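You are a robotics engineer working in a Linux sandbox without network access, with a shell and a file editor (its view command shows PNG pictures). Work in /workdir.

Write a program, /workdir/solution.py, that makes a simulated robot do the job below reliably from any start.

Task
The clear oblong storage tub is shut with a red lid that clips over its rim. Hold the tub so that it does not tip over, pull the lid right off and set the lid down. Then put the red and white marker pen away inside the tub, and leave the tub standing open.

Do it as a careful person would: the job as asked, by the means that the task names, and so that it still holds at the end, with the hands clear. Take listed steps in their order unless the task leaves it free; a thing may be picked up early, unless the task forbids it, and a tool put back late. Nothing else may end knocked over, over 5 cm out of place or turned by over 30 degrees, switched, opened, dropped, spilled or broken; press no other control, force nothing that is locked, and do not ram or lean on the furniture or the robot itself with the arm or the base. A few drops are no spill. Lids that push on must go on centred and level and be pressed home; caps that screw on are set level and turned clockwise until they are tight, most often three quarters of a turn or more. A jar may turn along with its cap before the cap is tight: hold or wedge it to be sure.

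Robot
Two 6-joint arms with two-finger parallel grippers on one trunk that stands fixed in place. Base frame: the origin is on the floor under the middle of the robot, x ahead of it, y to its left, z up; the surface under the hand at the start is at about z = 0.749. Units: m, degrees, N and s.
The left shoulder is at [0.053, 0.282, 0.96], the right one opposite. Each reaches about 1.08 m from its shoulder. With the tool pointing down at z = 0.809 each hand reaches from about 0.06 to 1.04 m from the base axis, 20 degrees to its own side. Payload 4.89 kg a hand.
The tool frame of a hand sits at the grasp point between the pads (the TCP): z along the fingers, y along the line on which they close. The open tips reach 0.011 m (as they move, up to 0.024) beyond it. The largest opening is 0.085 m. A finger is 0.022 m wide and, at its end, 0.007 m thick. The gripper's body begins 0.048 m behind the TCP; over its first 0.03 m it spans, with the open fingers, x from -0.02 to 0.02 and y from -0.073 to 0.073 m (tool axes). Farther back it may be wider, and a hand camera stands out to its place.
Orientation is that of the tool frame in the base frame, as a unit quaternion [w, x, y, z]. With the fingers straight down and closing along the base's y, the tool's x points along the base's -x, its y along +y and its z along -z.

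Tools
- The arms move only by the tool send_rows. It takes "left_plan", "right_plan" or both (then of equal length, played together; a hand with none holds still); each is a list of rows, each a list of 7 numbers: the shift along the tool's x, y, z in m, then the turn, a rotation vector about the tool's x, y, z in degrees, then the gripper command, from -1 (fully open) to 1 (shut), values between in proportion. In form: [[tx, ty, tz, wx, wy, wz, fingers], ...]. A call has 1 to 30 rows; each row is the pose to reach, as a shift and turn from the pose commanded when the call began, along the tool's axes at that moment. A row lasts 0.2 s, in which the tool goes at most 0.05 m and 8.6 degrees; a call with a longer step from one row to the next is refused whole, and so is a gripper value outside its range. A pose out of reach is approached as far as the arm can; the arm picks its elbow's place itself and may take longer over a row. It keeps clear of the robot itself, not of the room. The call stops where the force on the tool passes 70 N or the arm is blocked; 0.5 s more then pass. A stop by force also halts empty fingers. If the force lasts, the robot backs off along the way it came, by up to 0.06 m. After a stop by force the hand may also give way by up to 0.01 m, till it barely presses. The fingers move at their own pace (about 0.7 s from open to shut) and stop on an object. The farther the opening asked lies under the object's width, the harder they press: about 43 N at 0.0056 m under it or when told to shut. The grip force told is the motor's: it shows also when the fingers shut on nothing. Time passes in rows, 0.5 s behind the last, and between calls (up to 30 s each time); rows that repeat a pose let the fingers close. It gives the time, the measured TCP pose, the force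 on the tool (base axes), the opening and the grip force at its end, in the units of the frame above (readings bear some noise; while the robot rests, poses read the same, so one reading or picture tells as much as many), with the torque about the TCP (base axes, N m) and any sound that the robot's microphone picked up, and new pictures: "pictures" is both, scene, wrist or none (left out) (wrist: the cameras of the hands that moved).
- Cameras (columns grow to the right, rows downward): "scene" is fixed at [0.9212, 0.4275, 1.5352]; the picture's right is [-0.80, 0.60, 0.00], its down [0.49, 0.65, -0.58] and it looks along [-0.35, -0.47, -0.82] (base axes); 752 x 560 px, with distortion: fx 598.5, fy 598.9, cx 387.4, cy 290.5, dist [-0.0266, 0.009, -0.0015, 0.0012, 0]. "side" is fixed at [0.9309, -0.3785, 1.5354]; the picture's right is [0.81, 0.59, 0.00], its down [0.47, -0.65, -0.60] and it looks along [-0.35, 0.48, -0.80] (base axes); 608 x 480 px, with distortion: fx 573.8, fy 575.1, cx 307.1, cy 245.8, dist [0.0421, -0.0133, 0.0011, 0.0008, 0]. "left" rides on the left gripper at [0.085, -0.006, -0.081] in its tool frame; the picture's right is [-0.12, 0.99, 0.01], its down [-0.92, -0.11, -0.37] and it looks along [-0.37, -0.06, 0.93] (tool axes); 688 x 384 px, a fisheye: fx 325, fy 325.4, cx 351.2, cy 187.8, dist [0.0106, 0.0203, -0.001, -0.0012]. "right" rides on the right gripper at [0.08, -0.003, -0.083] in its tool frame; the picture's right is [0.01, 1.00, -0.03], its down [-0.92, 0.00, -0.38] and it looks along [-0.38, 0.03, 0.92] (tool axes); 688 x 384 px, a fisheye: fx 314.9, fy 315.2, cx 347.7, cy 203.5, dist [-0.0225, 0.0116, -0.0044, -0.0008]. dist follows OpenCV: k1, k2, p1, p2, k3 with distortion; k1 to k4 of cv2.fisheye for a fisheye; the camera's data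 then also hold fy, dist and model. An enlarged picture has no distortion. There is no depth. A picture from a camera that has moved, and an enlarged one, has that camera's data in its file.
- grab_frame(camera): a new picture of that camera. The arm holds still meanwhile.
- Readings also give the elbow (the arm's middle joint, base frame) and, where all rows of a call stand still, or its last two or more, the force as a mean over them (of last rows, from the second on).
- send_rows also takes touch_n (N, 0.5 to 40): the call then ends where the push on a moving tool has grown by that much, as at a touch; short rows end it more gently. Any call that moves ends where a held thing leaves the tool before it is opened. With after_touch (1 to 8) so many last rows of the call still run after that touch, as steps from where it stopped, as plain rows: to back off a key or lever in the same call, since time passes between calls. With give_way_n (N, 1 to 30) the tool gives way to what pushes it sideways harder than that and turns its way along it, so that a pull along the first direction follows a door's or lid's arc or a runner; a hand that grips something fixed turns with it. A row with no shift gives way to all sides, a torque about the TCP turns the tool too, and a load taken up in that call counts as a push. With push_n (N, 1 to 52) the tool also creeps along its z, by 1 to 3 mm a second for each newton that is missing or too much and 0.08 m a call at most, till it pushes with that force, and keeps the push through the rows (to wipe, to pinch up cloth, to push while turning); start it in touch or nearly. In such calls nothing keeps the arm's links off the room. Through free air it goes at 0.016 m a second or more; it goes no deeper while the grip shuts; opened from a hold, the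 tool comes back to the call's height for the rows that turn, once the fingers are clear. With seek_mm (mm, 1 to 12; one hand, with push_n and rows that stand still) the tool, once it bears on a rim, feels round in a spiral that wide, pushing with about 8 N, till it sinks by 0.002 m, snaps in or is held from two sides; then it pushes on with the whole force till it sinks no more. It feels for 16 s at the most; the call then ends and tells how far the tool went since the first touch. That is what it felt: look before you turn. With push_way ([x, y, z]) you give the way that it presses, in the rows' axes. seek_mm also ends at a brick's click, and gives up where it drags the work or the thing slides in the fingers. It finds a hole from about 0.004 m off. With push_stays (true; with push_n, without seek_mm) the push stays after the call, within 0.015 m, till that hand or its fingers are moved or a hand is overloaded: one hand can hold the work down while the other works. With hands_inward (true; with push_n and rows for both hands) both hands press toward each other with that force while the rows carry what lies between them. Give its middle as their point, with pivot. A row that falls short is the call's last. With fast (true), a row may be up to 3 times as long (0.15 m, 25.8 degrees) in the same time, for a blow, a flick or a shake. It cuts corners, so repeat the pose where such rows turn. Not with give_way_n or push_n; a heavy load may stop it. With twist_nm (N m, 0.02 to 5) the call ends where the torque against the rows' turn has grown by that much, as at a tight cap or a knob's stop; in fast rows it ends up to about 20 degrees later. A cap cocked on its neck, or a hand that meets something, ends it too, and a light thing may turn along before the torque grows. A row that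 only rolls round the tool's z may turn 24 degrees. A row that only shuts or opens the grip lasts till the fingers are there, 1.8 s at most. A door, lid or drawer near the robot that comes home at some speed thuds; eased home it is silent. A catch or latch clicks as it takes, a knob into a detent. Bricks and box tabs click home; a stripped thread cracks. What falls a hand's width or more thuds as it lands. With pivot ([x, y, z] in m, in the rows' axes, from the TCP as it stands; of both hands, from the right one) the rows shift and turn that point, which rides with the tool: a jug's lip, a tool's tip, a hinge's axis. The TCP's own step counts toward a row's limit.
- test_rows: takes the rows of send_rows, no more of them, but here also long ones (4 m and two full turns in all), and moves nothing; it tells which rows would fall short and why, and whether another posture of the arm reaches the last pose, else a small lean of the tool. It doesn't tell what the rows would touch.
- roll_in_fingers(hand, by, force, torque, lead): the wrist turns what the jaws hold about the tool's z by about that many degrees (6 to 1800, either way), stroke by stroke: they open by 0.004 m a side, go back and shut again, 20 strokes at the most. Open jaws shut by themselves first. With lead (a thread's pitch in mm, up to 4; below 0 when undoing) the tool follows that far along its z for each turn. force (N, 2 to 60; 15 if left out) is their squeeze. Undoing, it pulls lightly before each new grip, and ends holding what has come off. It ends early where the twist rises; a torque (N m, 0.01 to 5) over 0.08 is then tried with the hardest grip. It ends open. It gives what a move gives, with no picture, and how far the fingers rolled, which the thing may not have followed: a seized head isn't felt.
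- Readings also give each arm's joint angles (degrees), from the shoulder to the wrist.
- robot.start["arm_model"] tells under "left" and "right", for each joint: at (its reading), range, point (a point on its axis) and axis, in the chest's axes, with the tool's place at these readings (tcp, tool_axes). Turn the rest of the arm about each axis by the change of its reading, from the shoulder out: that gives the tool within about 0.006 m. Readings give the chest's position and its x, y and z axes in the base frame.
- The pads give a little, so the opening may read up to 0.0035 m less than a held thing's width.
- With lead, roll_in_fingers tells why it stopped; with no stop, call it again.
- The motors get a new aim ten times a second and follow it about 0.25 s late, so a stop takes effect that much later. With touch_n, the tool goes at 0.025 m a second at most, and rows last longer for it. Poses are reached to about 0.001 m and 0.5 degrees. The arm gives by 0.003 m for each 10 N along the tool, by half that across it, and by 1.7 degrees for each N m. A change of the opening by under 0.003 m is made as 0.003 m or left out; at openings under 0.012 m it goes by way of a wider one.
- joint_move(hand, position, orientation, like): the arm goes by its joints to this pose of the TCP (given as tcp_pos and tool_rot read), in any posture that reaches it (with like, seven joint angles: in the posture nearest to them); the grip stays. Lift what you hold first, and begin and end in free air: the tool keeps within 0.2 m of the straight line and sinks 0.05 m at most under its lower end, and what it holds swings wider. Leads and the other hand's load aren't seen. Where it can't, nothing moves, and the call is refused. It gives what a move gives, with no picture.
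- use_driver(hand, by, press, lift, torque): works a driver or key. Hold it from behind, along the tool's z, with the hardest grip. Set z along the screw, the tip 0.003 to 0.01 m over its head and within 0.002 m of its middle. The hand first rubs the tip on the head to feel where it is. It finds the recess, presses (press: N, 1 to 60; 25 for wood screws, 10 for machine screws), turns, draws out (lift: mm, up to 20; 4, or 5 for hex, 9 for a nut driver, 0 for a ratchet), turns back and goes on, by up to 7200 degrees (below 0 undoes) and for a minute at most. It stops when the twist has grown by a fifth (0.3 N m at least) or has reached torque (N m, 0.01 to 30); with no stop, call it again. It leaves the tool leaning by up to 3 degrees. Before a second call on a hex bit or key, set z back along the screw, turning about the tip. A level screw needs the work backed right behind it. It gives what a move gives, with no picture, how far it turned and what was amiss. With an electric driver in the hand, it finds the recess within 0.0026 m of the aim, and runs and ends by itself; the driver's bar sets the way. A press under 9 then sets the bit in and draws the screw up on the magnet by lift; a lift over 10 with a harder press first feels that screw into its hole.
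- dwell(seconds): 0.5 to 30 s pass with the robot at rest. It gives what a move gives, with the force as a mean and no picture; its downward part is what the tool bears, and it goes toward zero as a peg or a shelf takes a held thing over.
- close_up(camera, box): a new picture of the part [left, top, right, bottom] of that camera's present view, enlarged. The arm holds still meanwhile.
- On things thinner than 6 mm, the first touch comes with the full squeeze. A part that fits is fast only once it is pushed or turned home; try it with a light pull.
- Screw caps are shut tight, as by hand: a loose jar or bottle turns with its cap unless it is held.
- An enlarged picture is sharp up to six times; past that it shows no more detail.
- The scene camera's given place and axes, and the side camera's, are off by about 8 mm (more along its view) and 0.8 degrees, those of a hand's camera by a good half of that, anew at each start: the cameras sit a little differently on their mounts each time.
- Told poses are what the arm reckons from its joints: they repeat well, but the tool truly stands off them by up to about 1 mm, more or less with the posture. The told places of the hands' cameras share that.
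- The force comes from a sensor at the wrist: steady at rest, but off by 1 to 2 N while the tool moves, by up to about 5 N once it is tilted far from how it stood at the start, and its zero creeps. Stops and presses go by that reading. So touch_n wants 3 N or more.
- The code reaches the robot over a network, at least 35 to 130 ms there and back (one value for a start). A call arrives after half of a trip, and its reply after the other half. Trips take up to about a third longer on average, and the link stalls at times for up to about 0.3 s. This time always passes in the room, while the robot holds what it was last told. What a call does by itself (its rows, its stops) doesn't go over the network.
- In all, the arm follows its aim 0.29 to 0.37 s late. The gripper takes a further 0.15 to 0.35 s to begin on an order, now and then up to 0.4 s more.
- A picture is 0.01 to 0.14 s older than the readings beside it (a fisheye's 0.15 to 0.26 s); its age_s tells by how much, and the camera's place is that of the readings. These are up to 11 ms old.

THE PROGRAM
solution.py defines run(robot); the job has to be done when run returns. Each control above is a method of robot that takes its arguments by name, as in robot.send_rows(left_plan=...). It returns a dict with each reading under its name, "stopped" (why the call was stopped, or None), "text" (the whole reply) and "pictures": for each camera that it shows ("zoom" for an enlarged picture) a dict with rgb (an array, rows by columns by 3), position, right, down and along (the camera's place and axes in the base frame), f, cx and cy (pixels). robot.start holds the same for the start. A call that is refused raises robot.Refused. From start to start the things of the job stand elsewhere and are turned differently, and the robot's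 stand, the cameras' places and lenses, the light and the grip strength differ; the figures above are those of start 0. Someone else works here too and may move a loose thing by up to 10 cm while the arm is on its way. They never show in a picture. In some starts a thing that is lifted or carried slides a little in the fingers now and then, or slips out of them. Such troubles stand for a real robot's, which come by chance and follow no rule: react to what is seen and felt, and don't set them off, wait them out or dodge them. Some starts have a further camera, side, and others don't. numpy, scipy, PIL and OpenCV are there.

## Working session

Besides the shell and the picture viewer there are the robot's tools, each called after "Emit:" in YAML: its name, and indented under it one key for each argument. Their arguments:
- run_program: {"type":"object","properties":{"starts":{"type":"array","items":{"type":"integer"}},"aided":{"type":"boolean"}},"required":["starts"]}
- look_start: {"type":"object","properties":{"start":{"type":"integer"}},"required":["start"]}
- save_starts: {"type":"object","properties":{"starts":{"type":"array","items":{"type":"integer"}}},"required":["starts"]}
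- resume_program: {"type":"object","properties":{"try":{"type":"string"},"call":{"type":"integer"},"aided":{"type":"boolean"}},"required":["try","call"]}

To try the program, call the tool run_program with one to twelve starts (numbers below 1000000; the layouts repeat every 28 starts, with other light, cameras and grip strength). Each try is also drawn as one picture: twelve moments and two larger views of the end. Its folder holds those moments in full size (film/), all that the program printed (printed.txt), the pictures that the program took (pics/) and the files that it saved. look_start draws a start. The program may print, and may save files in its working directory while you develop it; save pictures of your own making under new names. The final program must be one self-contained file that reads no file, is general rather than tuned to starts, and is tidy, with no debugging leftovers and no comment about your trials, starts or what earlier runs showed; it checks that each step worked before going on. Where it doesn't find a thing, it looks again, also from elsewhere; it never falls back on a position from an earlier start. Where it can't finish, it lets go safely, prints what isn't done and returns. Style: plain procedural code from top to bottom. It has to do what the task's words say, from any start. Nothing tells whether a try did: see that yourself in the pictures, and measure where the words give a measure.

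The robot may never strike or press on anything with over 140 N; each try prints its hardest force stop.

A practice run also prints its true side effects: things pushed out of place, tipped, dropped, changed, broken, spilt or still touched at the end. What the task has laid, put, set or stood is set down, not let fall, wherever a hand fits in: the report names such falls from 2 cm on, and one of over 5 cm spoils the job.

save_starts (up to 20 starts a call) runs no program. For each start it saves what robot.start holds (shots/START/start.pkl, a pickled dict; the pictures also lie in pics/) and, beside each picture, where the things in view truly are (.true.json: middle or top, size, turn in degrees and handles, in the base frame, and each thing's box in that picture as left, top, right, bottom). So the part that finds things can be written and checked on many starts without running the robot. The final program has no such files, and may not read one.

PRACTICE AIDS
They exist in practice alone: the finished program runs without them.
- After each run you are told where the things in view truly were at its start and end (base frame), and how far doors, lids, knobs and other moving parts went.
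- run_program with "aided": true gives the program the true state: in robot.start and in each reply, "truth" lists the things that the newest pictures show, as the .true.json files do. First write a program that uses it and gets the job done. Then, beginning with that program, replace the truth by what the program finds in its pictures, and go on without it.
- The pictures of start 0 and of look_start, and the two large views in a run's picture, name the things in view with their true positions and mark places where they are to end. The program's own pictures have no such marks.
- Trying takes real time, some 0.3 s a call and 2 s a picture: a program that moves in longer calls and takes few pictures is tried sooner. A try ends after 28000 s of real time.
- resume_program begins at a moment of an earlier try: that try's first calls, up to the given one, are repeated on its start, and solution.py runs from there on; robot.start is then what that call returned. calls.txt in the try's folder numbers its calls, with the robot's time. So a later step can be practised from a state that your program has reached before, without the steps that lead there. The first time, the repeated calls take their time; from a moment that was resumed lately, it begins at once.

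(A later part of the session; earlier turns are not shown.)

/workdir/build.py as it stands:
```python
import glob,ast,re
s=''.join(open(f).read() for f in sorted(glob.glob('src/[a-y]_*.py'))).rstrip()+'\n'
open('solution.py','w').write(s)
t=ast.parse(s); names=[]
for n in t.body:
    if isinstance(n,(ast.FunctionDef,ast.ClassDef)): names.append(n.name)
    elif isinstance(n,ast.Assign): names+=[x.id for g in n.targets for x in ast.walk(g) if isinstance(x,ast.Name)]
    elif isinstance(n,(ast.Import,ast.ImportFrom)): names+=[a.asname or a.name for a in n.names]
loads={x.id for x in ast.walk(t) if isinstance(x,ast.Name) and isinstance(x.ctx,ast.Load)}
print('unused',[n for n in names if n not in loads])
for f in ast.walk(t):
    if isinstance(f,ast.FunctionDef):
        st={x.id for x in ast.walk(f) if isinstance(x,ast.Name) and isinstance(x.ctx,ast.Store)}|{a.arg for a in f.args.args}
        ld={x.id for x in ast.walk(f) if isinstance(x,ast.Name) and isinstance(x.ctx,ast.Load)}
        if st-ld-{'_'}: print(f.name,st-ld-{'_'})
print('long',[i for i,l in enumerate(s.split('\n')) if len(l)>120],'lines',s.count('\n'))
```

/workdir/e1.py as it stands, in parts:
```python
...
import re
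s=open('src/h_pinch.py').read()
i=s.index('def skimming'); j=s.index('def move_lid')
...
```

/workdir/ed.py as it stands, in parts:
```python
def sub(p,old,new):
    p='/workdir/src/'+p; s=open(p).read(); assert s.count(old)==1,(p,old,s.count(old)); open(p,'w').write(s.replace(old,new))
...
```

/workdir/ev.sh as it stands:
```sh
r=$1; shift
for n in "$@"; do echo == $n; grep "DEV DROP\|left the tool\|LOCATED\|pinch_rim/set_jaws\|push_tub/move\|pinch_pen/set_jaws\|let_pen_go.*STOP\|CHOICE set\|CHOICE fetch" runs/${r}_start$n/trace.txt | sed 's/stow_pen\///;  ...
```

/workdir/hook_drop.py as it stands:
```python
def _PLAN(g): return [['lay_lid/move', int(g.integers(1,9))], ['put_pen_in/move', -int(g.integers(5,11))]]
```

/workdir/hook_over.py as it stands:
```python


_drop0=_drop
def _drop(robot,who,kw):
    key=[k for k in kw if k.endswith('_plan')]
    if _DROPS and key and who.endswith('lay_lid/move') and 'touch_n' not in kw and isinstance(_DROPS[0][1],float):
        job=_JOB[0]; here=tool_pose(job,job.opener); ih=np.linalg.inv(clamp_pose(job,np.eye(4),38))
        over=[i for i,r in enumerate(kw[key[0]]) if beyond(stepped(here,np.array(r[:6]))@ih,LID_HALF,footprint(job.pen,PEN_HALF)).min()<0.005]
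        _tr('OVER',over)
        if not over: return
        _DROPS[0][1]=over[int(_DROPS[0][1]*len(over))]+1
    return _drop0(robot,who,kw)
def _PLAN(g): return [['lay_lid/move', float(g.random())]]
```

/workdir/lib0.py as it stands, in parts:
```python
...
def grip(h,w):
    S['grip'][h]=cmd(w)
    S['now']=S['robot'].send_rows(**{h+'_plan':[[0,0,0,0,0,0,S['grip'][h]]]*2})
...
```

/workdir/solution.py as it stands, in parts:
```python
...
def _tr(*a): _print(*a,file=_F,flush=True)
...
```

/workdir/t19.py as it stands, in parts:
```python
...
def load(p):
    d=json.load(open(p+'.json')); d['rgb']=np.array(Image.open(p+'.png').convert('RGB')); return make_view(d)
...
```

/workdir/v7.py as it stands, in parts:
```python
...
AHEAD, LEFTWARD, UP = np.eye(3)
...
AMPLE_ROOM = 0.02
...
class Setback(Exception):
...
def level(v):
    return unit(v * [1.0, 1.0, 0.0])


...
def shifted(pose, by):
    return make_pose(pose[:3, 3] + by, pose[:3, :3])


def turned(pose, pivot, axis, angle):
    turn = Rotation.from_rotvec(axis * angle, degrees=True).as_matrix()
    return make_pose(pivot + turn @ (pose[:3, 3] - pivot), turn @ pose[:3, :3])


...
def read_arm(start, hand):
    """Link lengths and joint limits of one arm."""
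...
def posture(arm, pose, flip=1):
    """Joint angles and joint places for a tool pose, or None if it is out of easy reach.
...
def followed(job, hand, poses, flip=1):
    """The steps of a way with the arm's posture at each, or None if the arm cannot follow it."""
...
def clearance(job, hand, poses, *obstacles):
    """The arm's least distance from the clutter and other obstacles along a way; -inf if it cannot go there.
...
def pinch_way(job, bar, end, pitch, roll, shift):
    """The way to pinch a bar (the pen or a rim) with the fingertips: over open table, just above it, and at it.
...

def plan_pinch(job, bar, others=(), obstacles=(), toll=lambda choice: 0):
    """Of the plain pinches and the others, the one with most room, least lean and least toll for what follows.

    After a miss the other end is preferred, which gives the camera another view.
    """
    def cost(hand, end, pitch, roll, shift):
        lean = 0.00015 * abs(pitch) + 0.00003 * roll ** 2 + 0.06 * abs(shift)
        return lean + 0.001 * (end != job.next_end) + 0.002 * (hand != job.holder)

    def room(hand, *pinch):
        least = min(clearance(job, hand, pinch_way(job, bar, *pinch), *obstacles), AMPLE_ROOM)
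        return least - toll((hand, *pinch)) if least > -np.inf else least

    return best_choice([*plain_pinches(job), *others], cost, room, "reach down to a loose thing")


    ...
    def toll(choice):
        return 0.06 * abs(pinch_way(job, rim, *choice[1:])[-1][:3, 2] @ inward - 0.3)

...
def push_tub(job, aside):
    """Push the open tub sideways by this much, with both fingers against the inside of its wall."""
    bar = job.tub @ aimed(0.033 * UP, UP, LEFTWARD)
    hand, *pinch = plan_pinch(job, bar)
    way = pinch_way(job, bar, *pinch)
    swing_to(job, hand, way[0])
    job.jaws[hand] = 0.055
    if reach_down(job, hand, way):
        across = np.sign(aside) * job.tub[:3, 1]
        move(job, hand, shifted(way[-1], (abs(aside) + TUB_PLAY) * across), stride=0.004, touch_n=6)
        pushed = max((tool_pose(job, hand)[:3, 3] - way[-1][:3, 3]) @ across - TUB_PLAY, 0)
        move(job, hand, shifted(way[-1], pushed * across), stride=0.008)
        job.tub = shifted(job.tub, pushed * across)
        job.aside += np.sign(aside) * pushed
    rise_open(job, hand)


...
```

```bash
cd /workdir && python - <<'E'
import pickle,numpy as np,importlib.util,glob
sp=importlib.util.spec_from_file_location('s','v7.py'); s=importlib.util.module_from_spec(sp); sp.loader.exec_module(s)
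st=pickle.load(open('shots/13/start.pkl','rb'))
a=s.read_arm(st,'left')
p=pickle.load(open('runs/074_start13/log.pkl','rb'))[-1][-1]['left']
print([(h,s.posture(a,s.shifted(p,h*s.UP)) is not None) for h in (0,0.01,0.02,0.03,0.036,0.05)])
from ed import *
sub('h_pinch.py','''def plan_pinch(''','''def has_leeway(job, hand, grip):
    """Whether the arm could lift a thing with this grip even if it lay a little farther off, or turned."""
    lifted = shifted(grip, 0.05 * UP + 0.008 * level(grip[:3, 3] - job.arms[hand].base))
    return followed(job, hand, [turned(lifted, lifted[:3, 3], UP, turn) for turn in (-4, 4)]) is not None


def plan_pinch(''')
sub('h_pinch.py','''        least = min(clearance(job, hand, pinch_way(job, bar, *pinch), *obstacles), AMPLE_ROOM)
        return least - toll((hand, *pinch)) if least > -np.inf else least
''','''        way = pinch_way(job, bar, *pinch)
        least = min(clearance(job, hand, way, *obstacles), AMPLE_ROOM)
        return least - toll((hand, *pinch)) if least > -np.inf and has_leeway(job, hand, way[-1]) else -np.inf
''')
E
python build.py; cat hook_far.py hook_cramp.py
```

```text
[(0, True), (0.01, True), (0.02, True), (0.03, False), (0.036, False), (0.05, False)]
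unused ['run']
long [] lines 1360
def _PLAN(g): return []
_ht,_pr=hold_tub,plan_run_in
_N=[1]
def plan_run_in(job):
    r=_pr(job)
    if _N: job.flip=_N.pop()
    _tr('RUN-IN',r,job.flip,job.run_in); return r
def hold_tub(job):
    _ht(job); lid=job.lid
    new=shifted(job.tub,np.array([0.09,-0.01,0]))
    slide_tub(job,new); leave_tub(job); _tr('DEV MOVED TUB'); job.lid=lid
    _ht(job)
_G=[]
def _PLAN(g): _G.append(g); return []
_ht,_pr=hold_tub,plan_run_in
_N=[]
def plan_run_in(job):
    r=_pr(job) and not (_N and _N.pop()); _tr('RUN-IN',r,job.flip,job.run_in); return r
def hold_tub(job):
    g=_G.pop(); _ht(job); lid=job.lid
    for d in np.arange(0.1,0,-0.01):
        new=shifted(job.tub,np.array([-0.15*d,-d,0]))
        if followed(job,job.holder,[tub_grip(new)],job.flip): break
    slide_tub(job,new); job.run_in=RUN_INS[-1]; leave_tub(job); _tr('DEV MOVED TUB',d); job.lid=lid
    _N.append(g.random()<0.5)
    _ht(job)
```

```bash
cd /workdir && cat src/*.py hook_over.py > solution.py
```

```text
(no output)
```

Emit:
run_program:
  starts: [13,41,168,24]
  aided: true

```text
start 13: the program ran to its end; ended at 226 s after 113 calls; force stops 0; side effects: none; picture: runs/075_start13/film.png
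truly, at the start (base frame, m): trimmings tub middle [0.856, 0.107, 0.779], turned -45.0 degrees; marker pen middle [0.71, -0.228, 0.758], turned 72.0 degrees; small spray bottle trigger middle [0.787, -0.295, 0.929], turned to -0.0 degrees (shut 0.0, open 20.0); hand vacuum power button middle [0.576, -0.585, 0.901], slid to -0.0 (shut 0.0, open 0.002); small spray bottle middle [0.812, -0.312, 0.862], turned -35.0 degrees; hand vacuum middle [0.609, -0.511, 0.825], turned -114.0 degrees
truly, at the end (base frame, m): trimmings tub middle [0.857, 0.107, 0.78], turned -45.0 degrees; marker pen middle [0.855, 0.103, 0.761], turned 135.0 degrees
truly, parts that move: small spray bottle trigger turns from 0 (shut) to 20 (open) degrees: -0 at the start, -0 to -0 on the way, -0 at the end; hand vacuum power button slides from 0 (shut) to 2 (open) mm: -0 at the start, -0 to -0 on the way, -0 at the end; kitchen scale tare button slides from 0 (shut) to 2 (open) mm: -0 at the start, -0 to -0 on the way, -0 at the end; top pedestal drawer slides from 0 (shut) to 455 (open) mm: 0 at the start, 0 to 0 on the way, 0 at the end; ink pad lid turns from 0 (shut) to 178 (open) degrees: -0 at the start, -0 to -0 on the way, -0 at the end
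The lid lies on the table, and the pen is inside the open tub.

start 41: the program ran to its end; ended at 177 s after 95 calls; force stops 0; side effects: none; picture: runs/075_start41/film.png
truly, at the start (base frame, m): trimmings tub middle [0.856, 0.107, 0.779], turned -45.0 degrees; marker pen middle [0.71, -0.228, 0.758], turned 72.0 degrees; small spray bottle trigger middle [0.787, -0.295, 0.929], turned to -0.0 degrees (shut 0.0, open 20.0); small spray bottle middle [0.812, -0.312, 0.862], turned -35.0 degrees; box lid middle [0.942, -0.207, 0.844], turned -107.0 degrees; hand vacuum power button middle [0.576, -0.585, 0.901], slid to -0.0 (shut 0.0, open 0.002); kitchen scale tare button middle [0.797, -0.497, 0.768], slid to -0.0 (shut 0.0, open 0.002); hand vacuum middle [0.609, -0.511, 0.825], turned -114.0 degrees; gift box middle [0.942, -0.207, 0.797], turned -107.0 degrees; ink pad lid middle [0.715, -0.582, 0.765], turned to -0.0 degrees (shut 0.0, open 178.0); ink pad middle [0.717, -0.583, 0.756], turned -125.0 degrees; kitchen scale middle [0.899, -0.503, 0.758], turned -126.0 degrees; sequin dish middle [0.996, -0.37, 0.772], turned -169.0 degrees; gold sequin jar cap middle [1.023, -0.103, 0.822], turned -128.0 degrees; lid middle [0.856, 0.107, 0.809], turned -45.0 degrees; white pom-pom middle [1.052, -0.289, 0.762], turned -134.0 degrees
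truly, at the end (base frame, m): trimmings tub middle [0.855, 0.106, 0.78], turned -45.0 degrees; marker pen middle [0.857, 0.107, 0.762], turned 135.0 degrees
truly, parts that move: small spray bottle trigger turns from 0 (shut) to 20 (open) degrees: -0 at the start, -0 to -0 on the way, -0 at the end; hand vacuum power button slides from 0 (shut) to 2 (open) mm: -0 at the start, -0 to -0 on the way, -0 at the end; kitchen scale tare button slides from 0 (shut) to 2 (open) mm: -0 at the start, -0 to -0 on the way, -0 at the end; ink pad lid turns from 0 (shut) to 178 (open) degrees: -0 at the start, -0 to -0 on the way, -0 at the end; top pedestal drawer slides from 0 (shut) to 455 (open) mm: 0 at the start, 0 to 0 on the way, 0 at the end
The lid lies on the table, and the pen is inside the open tub.

start 168: the program ran to its end; ended at 173 s after 90 calls; force stops 0; side effects: none; picture: runs/075_start168/film.png
truly, at the start (base frame, m): trimmings tub middle [0.837, 0.156, 0.779], turned -57.0 degrees; marker pen middle [0.714, -0.175, 0.758], turned 31.0 degrees; small spray bottle trigger middle [0.765, -0.249, 0.929], turned to -0.0 degrees (shut 0.0, open 20.0); small spray bottle middle [0.789, -0.268, 0.861], turned -39.0 degrees; hand vacuum power button middle [0.529, -0.51, 0.901], slid to -0.0 (shut 0.0, open 0.002); box lid middle [0.877, -0.144, 0.838], turned -152.0 degrees; hand vacuum middle [0.568, -0.439, 0.825], turned -119.0 degrees; gift box middle [0.877, -0.144, 0.794], turned -152.0 degrees; kitchen scale tare button middle [0.731, -0.457, 0.768], slid to -0.0 (shut 0.0, open 0.002)
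truly, at the end (base frame, m): trimmings tub middle [0.839, 0.156, 0.779], turned -57.0 degrees; marker pen middle [0.838, 0.156, 0.762], turned -56.0 degrees
truly, parts that move: small spray bottle trigger turns from 0 (shut) to 20 (open) degrees: -0 at the start, -0 to -0 on the way, -0 at the end; hand vacuum power button slides from 0 (shut) to 2 (open) mm: -0 at the start, -0 to -0 on the way, -0 at the end; kitchen scale tare button slides from 0 (shut) to 2 (open) mm: -0 at the start, -0 to -0 on the way, -0 at the end; top pedestal drawer slides from 0 (shut) to 455 (open) mm: 0 at the start, 0 to 0 on the way, 0 at the end
The lid lies on the table, and the pen is inside the open tub.

start 24: the program ran to its end; ended at 211 s after 109 calls; force stops 0; side effects: none; picture: runs/075_start24/film.png
truly, at the start (base frame, m): trimmings tub middle [0.827, 0.13, 0.782], turned -56.0 degrees; marker pen middle [0.588, -0.116, 0.761], turned -41.0 degrees; small spray bottle trigger middle [0.769, -0.26, 0.932], turned to -0.0 degrees (shut 0.0, open 20.0); small spray bottle middle [0.781, -0.288, 0.864], turned -66.0 degrees; hand vacuum power button middle [0.529, -0.509, 0.904], slid to -0.0 (shut 0.0, open 0.002); box lid middle [0.862, -0.173, 0.849], turned -154.0 degrees; hand vacuum middle [0.574, -0.443, 0.828], turned -124.0 degrees; gift box middle [0.862, -0.173, 0.8], turned -154.0 degrees; kitchen scale tare button middle [0.754, -0.475, 0.771], slid to -0.0 (shut 0.0, open 0.002); kitchen scale middle [0.854, -0.493, 0.761], turned -132.0 degrees; sequin dish middle [0.959, -0.351, 0.775], turned -136.0 degrees; lid middle [0.827, 0.13, 0.811], turned -56.0 degrees; ink pad lid middle [0.69, -0.599, 0.768], turned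 to -0.0 degrees (shut 0.0, open 178.0); gold sequin jar cap middle [1.003, -0.133, 0.825], turned -138.0 degrees; ink pad middle [0.693, -0.599, 0.759], turned -102.0 degrees
truly, at the end (base frame, m): trimmings tub middle [0.828, 0.13, 0.782], turned -55.0 degrees; marker pen middle [0.827, 0.127, 0.764], turned -54.0 degrees
truly, parts that move: small spray bottle trigger turns from 0 (shut) to 20 (open) degrees: -0 at the start, -0 to -0 on the way, -0 at the end; hand vacuum power button slides from 0 (shut) to 2 (open) mm: -0 at the start, -0 to -0 on the way, -0 at the end; kitchen scale tare button slides from 0 (shut) to 2 (open) mm: -0 at the start, -0 to -0 on the way, -0 at the end; ink pad lid turns from 0 (shut) to 178 (open) degrees: -0 at the start, -0 to -0 on the way, -0 at the end; top pedestal drawer slides from 0 (shut) to 455 (open) mm: 0 at the start, 0 to 0 on the way, 0 at the end
The lid lies on the table, and the pen is inside the open tub.
```

```bash
cd /workdir && sh ev.sh 075 13 41 168 24 | grep -v "CHOICE\|w 0.03[56]"; grep -h "CHOICE reach down" runs/075_start*/trace.txt; cat src/*.py hook_drop.py > solution.py
```

```text
== 13
39 lay_lid/move r [0.6036, -0.1191, 0.8364] w 0.0 STOP DEV DROP 
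     lid [0.712, -0.107, 0.772] -69.0 tilt 10 z [0.749, 0.794]
63 settle_lid/move_lid/pinch_rim/set_jaws l [0.6672, -0.1246, 0.7954] w 0.012  
     lid [0.535, -0.3, 0.763] -45.0 tilt 3 z [0.749, 0.776]
     pen [0.73, -0.226, 0.757] 55.0 tilt 54 z [0.743, 0.771]
90 pinch_pen/set_jaws l [0.7264, -0.2235, 0.7767] w 0.0168  
95 put_pen_in/let_pen_go/move l [0.8579, 0.1055, 0.7883] w 0.0168 TOUCH 22
     pen [0.855, 0.103, 0.761] 135.0 tilt 36 z [0.748, 0.775]
== 41
37 lay_lid/move r [0.6104, -0.1077, 0.8379] w 0.0 STOP DEV DROP 
     lid [0.709, -0.072, 0.763] -69.0 tilt 3 z [0.749, 0.776]
     pen [0.708, -0.229, 0.758] 68.0 tilt 0 z [0.749, 0.767]
72 pinch_pen/set_jaws l [0.7059, -0.2282, 0.7748] w 0.0168  
77 put_pen_in/let_pen_go/move l [0.8563, 0.1056, 0.7874] w 0.0168 TOUCH 21
     pen [0.857, 0.107, 0.762] 135.0 tilt 0 z [0.753, 0.771]
== 168
     pen [0.714, -0.175, 0.758] 31.0 tilt 0 z [0.749, 0.767]
68 pinch_pen/set_jaws l [0.7133, -0.1702, 0.7786] w 0.0167  
73 put_pen_in/let_pen_go/move l [0.8398, 0.1543, 0.7889] w 0.0167 TOUCH 22
     pen [0.838, 0.156, 0.762] -56.0 tilt 0 z [0.753, 0.771]
== 24
36 lay_lid/move r [0.5396, -0.0918, 0.8392] w 0.0 STOP DEV DROP 
     lid [0.633, -0.085, 0.77] -81.0 tilt 9 z [0.75, 0.789]
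59 settle_lid/move_lid/pinch_rim/set_jaws l [0.5906, -0.0938, 0.8013] w 0.0131  
     lid [0.535, -0.223, 0.765] -46.0 tilt 3 z [0.752, 0.779]
     pen [0.584, -0.118, 0.76] -37.0 tilt 36 z [0.747, 0.773]
86 pinch_pen/set_jaws l [0.5861, -0.1188, 0.7765] w 0.0163  
91 put_pen_in/let_pen_go/move l [0.8299, 0.1259, 0.7911] w 0.0163 TOUCH 19
     pen [0.827, 0.127, 0.764] -54.0 tilt 36 z [0.751, 0.777]
     CHOICE reach down to a loose thing ['left', 1.0, 0.0, -15.0, 0.0] room 0.017 0.2s
     CHOICE reach down to a loose thing ['left', 1.0, 0.0, -10.0, 0.0] room 0.020 0.1s
     CHOICE reach down to a loose thing ['left', -1.0, 5.0, 10.0, 0.0] room 0.017 1.9s
     CHOICE reach down to a loose thing ['left', 1.0, 0.0, -10.0, 0.0] room 0.020 0.1s
     CHOICE reach down to a loose thing ['left', -1.0, 0.0, 0.0, 0.0] room 0.020 0.0s
     CHOICE reach down to a loose thing ['left', 1.0, 0.0, -5.0, 0.0] room 0.020 0.1s
```

Emit:
run_program:
  starts: [2,7,10,19]
  aided: true

```text
start 2: the program ran to its end; ended at 246 s after 130 calls; force stops 0; side effects: none; picture: runs/076_start2/film.png
truly, at the start (base frame, m): trimmings tub middle [0.863, 0.267, 0.786], turned -57.0 degrees; marker pen middle [0.773, 0.077, 0.765], turned -112.0 degrees; small spray bottle trigger middle [0.819, -0.095, 0.936], turned to -0.0 degrees (shut 0.0, open 20.0); small spray bottle middle [0.84, -0.118, 0.868], turned -47.0 degrees; hand vacuum power button middle [0.635, -0.431, 0.908], slid to -0.0 (shut 0.0, open 0.002); hand vacuum middle [0.685, -0.369, 0.832], turned -129.0 degrees; kitchen scale tare button middle [0.841, -0.317, 0.775], slid to -0.0 (shut 0.0, open 0.002); box lid middle [0.953, -0.012, 0.852], turned -133.0 degrees; lid middle [0.863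, 0.267, 0.815], turned -57.0 degrees; gift box middle [0.953, -0.012, 0.804], turned -133.0 degrees
truly, at the end (base frame, m): trimmings tub middle [0.864, 0.268, 0.786], turned -57.0 degrees; marker pen middle [0.861, 0.268, 0.77], turned -57.0 degrees
truly, parts that move: small spray bottle trigger turns from 0 (shut) to 20 (open) degrees: -0 at the start, -0 to -0 on the way, -0 at the end; hand vacuum power button slides from 0 (shut) to 2 (open) mm: -0 at the start, -0 to -0 on the way, -0 at the end; kitchen scale tare button slides from 0 (shut) to 2 (open) mm: -0 at the start, -0 to -0 on the way, -0 at the end; top pedestal drawer slides from 0 (shut) to 455 (open) mm: 0 at the start, 0 to 0 on the way, 0 at the end; ink pad lid turns from 0 (shut) to 178 (open) degrees: -0 at the start, -0 to -0 on the way, -0 at the end; glue gun power key slides from 0 (shut) to 2 (open) mm: -0 at the start, -0 to -0 on the way, -0 at the end
The lid lies on the table, and the pen is inside the open tub.

start 7: the program ran to its end; ended at 210 s after 109 calls; force stops 0; side effects: none; picture: runs/076_start7/film.png
truly, at the start (base frame, m): trimmings tub middle [0.874, 0.157, 0.783], turned -25.0 degrees; marker pen middle [0.784, -0.026, 0.762], turned 140.0 degrees; small spray bottle trigger middle [0.809, -0.214, 0.933], turned to -0.0 degrees (shut 0.0, open 20.0); lid middle [0.874, 0.157, 0.813], turned -25.0 degrees; hand vacuum power button middle [0.634, -0.52, 0.905], slid to -0.0 (shut 0.0, open 0.002); small spray bottle middle [0.83, -0.236, 0.866], turned -45.0 degrees; hand vacuum middle [0.668, -0.447, 0.829], turned -115.0 degrees
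truly, at the end (base frame, m): trimmings tub middle [0.875, 0.156, 0.784], turned -26.0 degrees; marker pen middle [0.875, 0.154, 0.767], turned 154.0 degrees
truly, parts that move: small spray bottle trigger turns from 0 (shut) to 20 (open) degrees: -0 at the start, -0 to -0 on the way, -0 at the end; hand vacuum power button slides from 0 (shut) to 2 (open) mm: -0 at the start, -0 to -0 on the way, -0 at the end; kitchen scale tare button slides from 0 (shut) to 2 (open) mm: -0 at the start, -0 to -0 on the way, -0 at the end
The lid lies on the table, and the pen is inside the open tub.

start 10: the program ran to its end; ended at 279 s after 149 calls; force stops 0; side effects: none; picture: runs/076_start10/film.png
truly, at the start (base frame, m): trimmings tub middle [0.868, 0.0, 0.786], turned -50.0 degrees; marker pen middle [0.663, -0.193, 0.765], turned 20.0 degrees; small spray bottle trigger middle [0.729, -0.354, 0.936], turned to -0.0 degrees (shut 0.0, open 20.0); small spray bottle middle [0.757, -0.366, 0.868], turned -22.0 degrees; box lid middle [0.856, -0.269, 0.854], turned -142.0 degrees; gift box middle [0.856, -0.269, 0.805], turned -142.0 degrees; lid middle [0.868, 0.0, 0.815], turned -50.0 degrees; hand vacuum power button middle [0.487, -0.6, 0.908], slid to -0.0 (shut 0.0, open 0.002); hand vacuum middle [0.559, -0.564, 0.831], turned -153.0 degrees
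truly, at the end (base frame, m): trimmings tub middle [0.867, 0.0, 0.786], turned -50.0 degrees; marker pen middle [0.867, -0.002, 0.768], turned -50.0 degrees
truly, parts that move: small spray bottle trigger turns from 0 (shut) to 20 (open) degrees: -0 at the start, -0 to -0 on the way, -0 at the end; hand vacuum power button slides from 0 (shut) to 2 (open) mm: -0 at the start, -0 to -0 on the way, -0 at the end; kitchen scale tare button slides from 0 (shut) to 2 (open) mm: -0 at the start, -0 to -0 on the way, -0 at the end; top pedestal drawer slides from 0 (shut) to 455 (open) mm: 0 at the start, 0 to 0 on the way, 0 at the end; glue gun power key slides from 0 (shut) to 2 (open) mm: -0 at the start, -0 to -0 on the way, -0 at the end
The lid lies on the table, and the pen is inside the open tub.

start 19: the program ran to its end; ended at 316 s after 172 calls; force stops 0; side effects: none; picture: runs/076_start19/film.png
truly, at the start (base frame, m): trimmings tub middle [0.874, 0.037, 0.77], turned -52.0 degrees; marker pen middle [0.761, -0.053, 0.749], turned 148.0 degrees; small spray bottle trigger middle [0.721, -0.278, 0.92], turned to -0.0 degrees (shut 0.0, open 20.0); small spray bottle middle [0.732, -0.306, 0.852], turned -70.0 degrees; hand vacuum power button middle [0.513, -0.57, 0.892], slid to -0.0 (shut 0.0, open 0.002); hand vacuum middle [0.569, -0.512, 0.816], turned -134.0 degrees; lid middle [0.874, 0.037, 0.799], turned -52.0 degrees; box lid middle [0.87, -0.249, 0.836], turned -110.0 degrees; gift box middle [0.87, -0.249, 0.788], turned -110.0 degrees; kitchen scale tare button middle [0.751, -0.523, 0.759], slid to -0.0 (shut 0.0, open 0.002)
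truly, at the end (base frame, m): trimmings tub middle [0.887, 0.046, 0.77], turned -57.0 degrees; marker pen middle [0.89, 0.045, 0.754], turned 123.0 degrees
truly, parts that move: small spray bottle trigger turns from 0 (shut) to 20 (open) degrees: -0 at the start, -0 to -0 on the way, -0 at the end; hand vacuum power button slides from 0 (shut) to 2 (open) mm: -0 at the start, -0 to -0 on the way, -0 at the end; kitchen scale tare button slides from 0 (shut) to 2 (open) mm: -0 at the start, -0 to -0 on the way, -0 at the end; top pedestal drawer slides from 0 (shut) to 455 (open) mm: 0 at the start, 0 to 0 on the way, 0 at the end; ink pad lid turns from 0 (shut) to 178 (open) degrees: -0 at the start, -0 to -0 on the way, -0 at the end
The lid lies on the table, and the pen is inside the open tub.
```

```bash
cd /workdir && sh ev.sh 076 2 7 10 19 | grep -v "CHOICE\|w 0.03[56]"; python build.py
```

```text
== 2
35 lay_lid/move r [0.7502, 0.1864, 0.9011] w 0.0 STOP DEV DROP 
     lid [0.764, 0.177, 0.773] -50.0 tilt 172 z [0.752, 0.794]
58 settle_lid/move_lid/pinch_rim/set_jaws l [0.7256, 0.1449, 0.7917] w 0.0028  
59 settle_lid/move_lid/move l [0.6184, -0.0861, 0.8427] w 0.0 STOP stopped in row 30 (left hand): the held thing le
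     lid [0.664, -0.038, 0.764] -42.0 tilt 180 z [0.756, 0.773]
     pen [0.787, 0.07, 0.766] -111.0 tilt 90 z [0.755, 0.777]
84 pinch_pen/set_jaws l [0.7876, 0.0706, 0.7814] w 0.0165  
86 put_pen_in/move l [0.8561, 0.2574, 0.8656] w 0.0 STOP DEV DROP 
     pen [0.838, 0.229, 0.827] -57.0 tilt 90 z [0.816, 0.837]
107 pinch_pen/set_jaws l [0.8335, 0.2281, 0.8456] w 0.0168  
111 put_pen_in/let_pen_go/move l [0.8615, 0.2695, 0.7955] w 0.0168 TOUCH 22
     pen [0.861, 0.268, 0.77] -57.0 tilt 90 z [0.759, 0.781]
== 7
36 lay_lid/move r [0.81, 0.0884, 0.9041] w 0.0 STOP DEV DROP 
     lid [0.848, 0.076, 0.791] -23.0 tilt 40 z [0.753, 0.829]
60 settle_lid/move_lid/pinch_rim/set_jaws l [0.8573, 0.0934, 0.8411] w 0.014  
     lid [0.71, -0.079, 0.767] -38.0 tilt 3 z [0.753, 0.78]
     pen [0.784, -0.026, 0.762] 140.0 tilt 0 z [0.753, 0.771]
87 pinch_pen/set_jaws l [0.7838, -0.025, 0.78] w 0.0168  
91 put_pen_in/let_pen_go/move l [0.8743, 0.1554, 0.791] w 0.0168 TOUCH 22
     pen [0.875, 0.154, 0.767] 154.0 tilt 54 z [0.753, 0.781]
== 10
36 lay_lid/move r [0.7172, -0.1184, 0.8975] w 0.0 STOP DEV DROP 
     lid [0.805, -0.077, 0.769] -42.0 tilt 3 z [0.756, 0.783]
     pen [0.663, -0.193, 0.765] 20.0 tilt 0 z [0.756, 0.774]
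     pen [0.747, -0.222, 0.764] 17.0 tilt 18 z [0.752, 0.776]
86 pinch_pen/set_jaws l [0.6915, -0.2368, 0.7823] w 0.0168  
     pen [0.673, -0.189, 0.764] 16.0 tilt 18 z [0.752, 0.776]
108 pinch_pen/set_jaws l [0.6712, -0.1892, 0.7809] w 0.0168  
109 put_pen_in/move l [0.6965, -0.1651, 0.8157] w 0.0 STOP stopped in row 16 (left hand): the held thing left the t
     pen [0.672, -0.179, 0.764] -49.0 tilt 36 z [0.75, 0.777]
127 pinch_pen/set_jaws l [0.6724, -0.1782, 0.7807] w 0.0164  
131 put_pen_in/let_pen_go/move l [0.8681, -0.001, 0.7946] w 0.0164 TOUCH 20
     pen [0.867, -0.002, 0.768] -50.0 tilt 36 z [0.754, 0.781]
== 19
40 lay_lid/move r [0.7232, -0.0355, 0.8826] w 0.0 STOP DEV DROP 
     lid [0.797, -0.044, 0.757] -74.0 tilt 8 z [0.739, 0.776]
64 settle_lid/move_lid/pinch_rim/set_jaws l [0.7535, -0.0512, 0.7834] w 0.0 STOP stopped in row 3 (left hand): the 
     lid [0.818, -0.046, 0.754] -71.0 tilt 3 z [0.74, 0.767]
78 settle_lid/move_lid/pinch_rim/set_jaws l [0.7719, -0.0615, 0.779] w 0.0128  
     lid [0.683, -0.169, 0.754] -51.0 tilt 3 z [0.74, 0.767]
     pen [0.73, -0.11, 0.75] 128.0 tilt 90 z [0.74, 0.761]
103 move_lid/pinch_rim/set_jaws l [0.6434, -0.1983, 0.7793] w 0.0128  
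     lid [0.649, -0.199, 0.754] -50.0 tilt 3 z [0.74, 0.767]
     pen [0.73, -0.11, 0.75] 128.0 tilt 90 z [0.74, 0.761]
130 pinch_pen/set_jaws l [0.7267, -0.1084, 0.767] w 0.0168  
131 put_pen_in/move l [0.8286, -0.0069, 0.8508] w 0.0 STOP DEV DROP 
     pen [0.818, -0.026, 0.75] 124.0 tilt 90 z [0.74, 0.761]
149 pinch_pen/set_jaws l [0.8121, -0.0251, 0.7703] w 0.0168  
153 put_pen_in/let_pen_go/move l [0.8863, 0.0472, 0.7789] w 0.0168 TOUCH 23
     pen [0.89, 0.045, 0.754] 123.0 tilt 72 z [0.741, 0.767]
unused ['run']
long [] lines 1360
```

```bash
cd /workdir && python build.py && cp solution.py v7.py && rm -rf src_v7 && cp -r src src_v7 && grep -c "_tr(\|truth\|open(" solution.py; grep -n "open(" solution.py
```

```text
unused ['run']
long [] lines 1360
4
1036:def rise_open(job, hand):
1100:    rise_open(job, hand)
1156:    rise_open(job, hand)
1290:    rise_open(job, hand)
```

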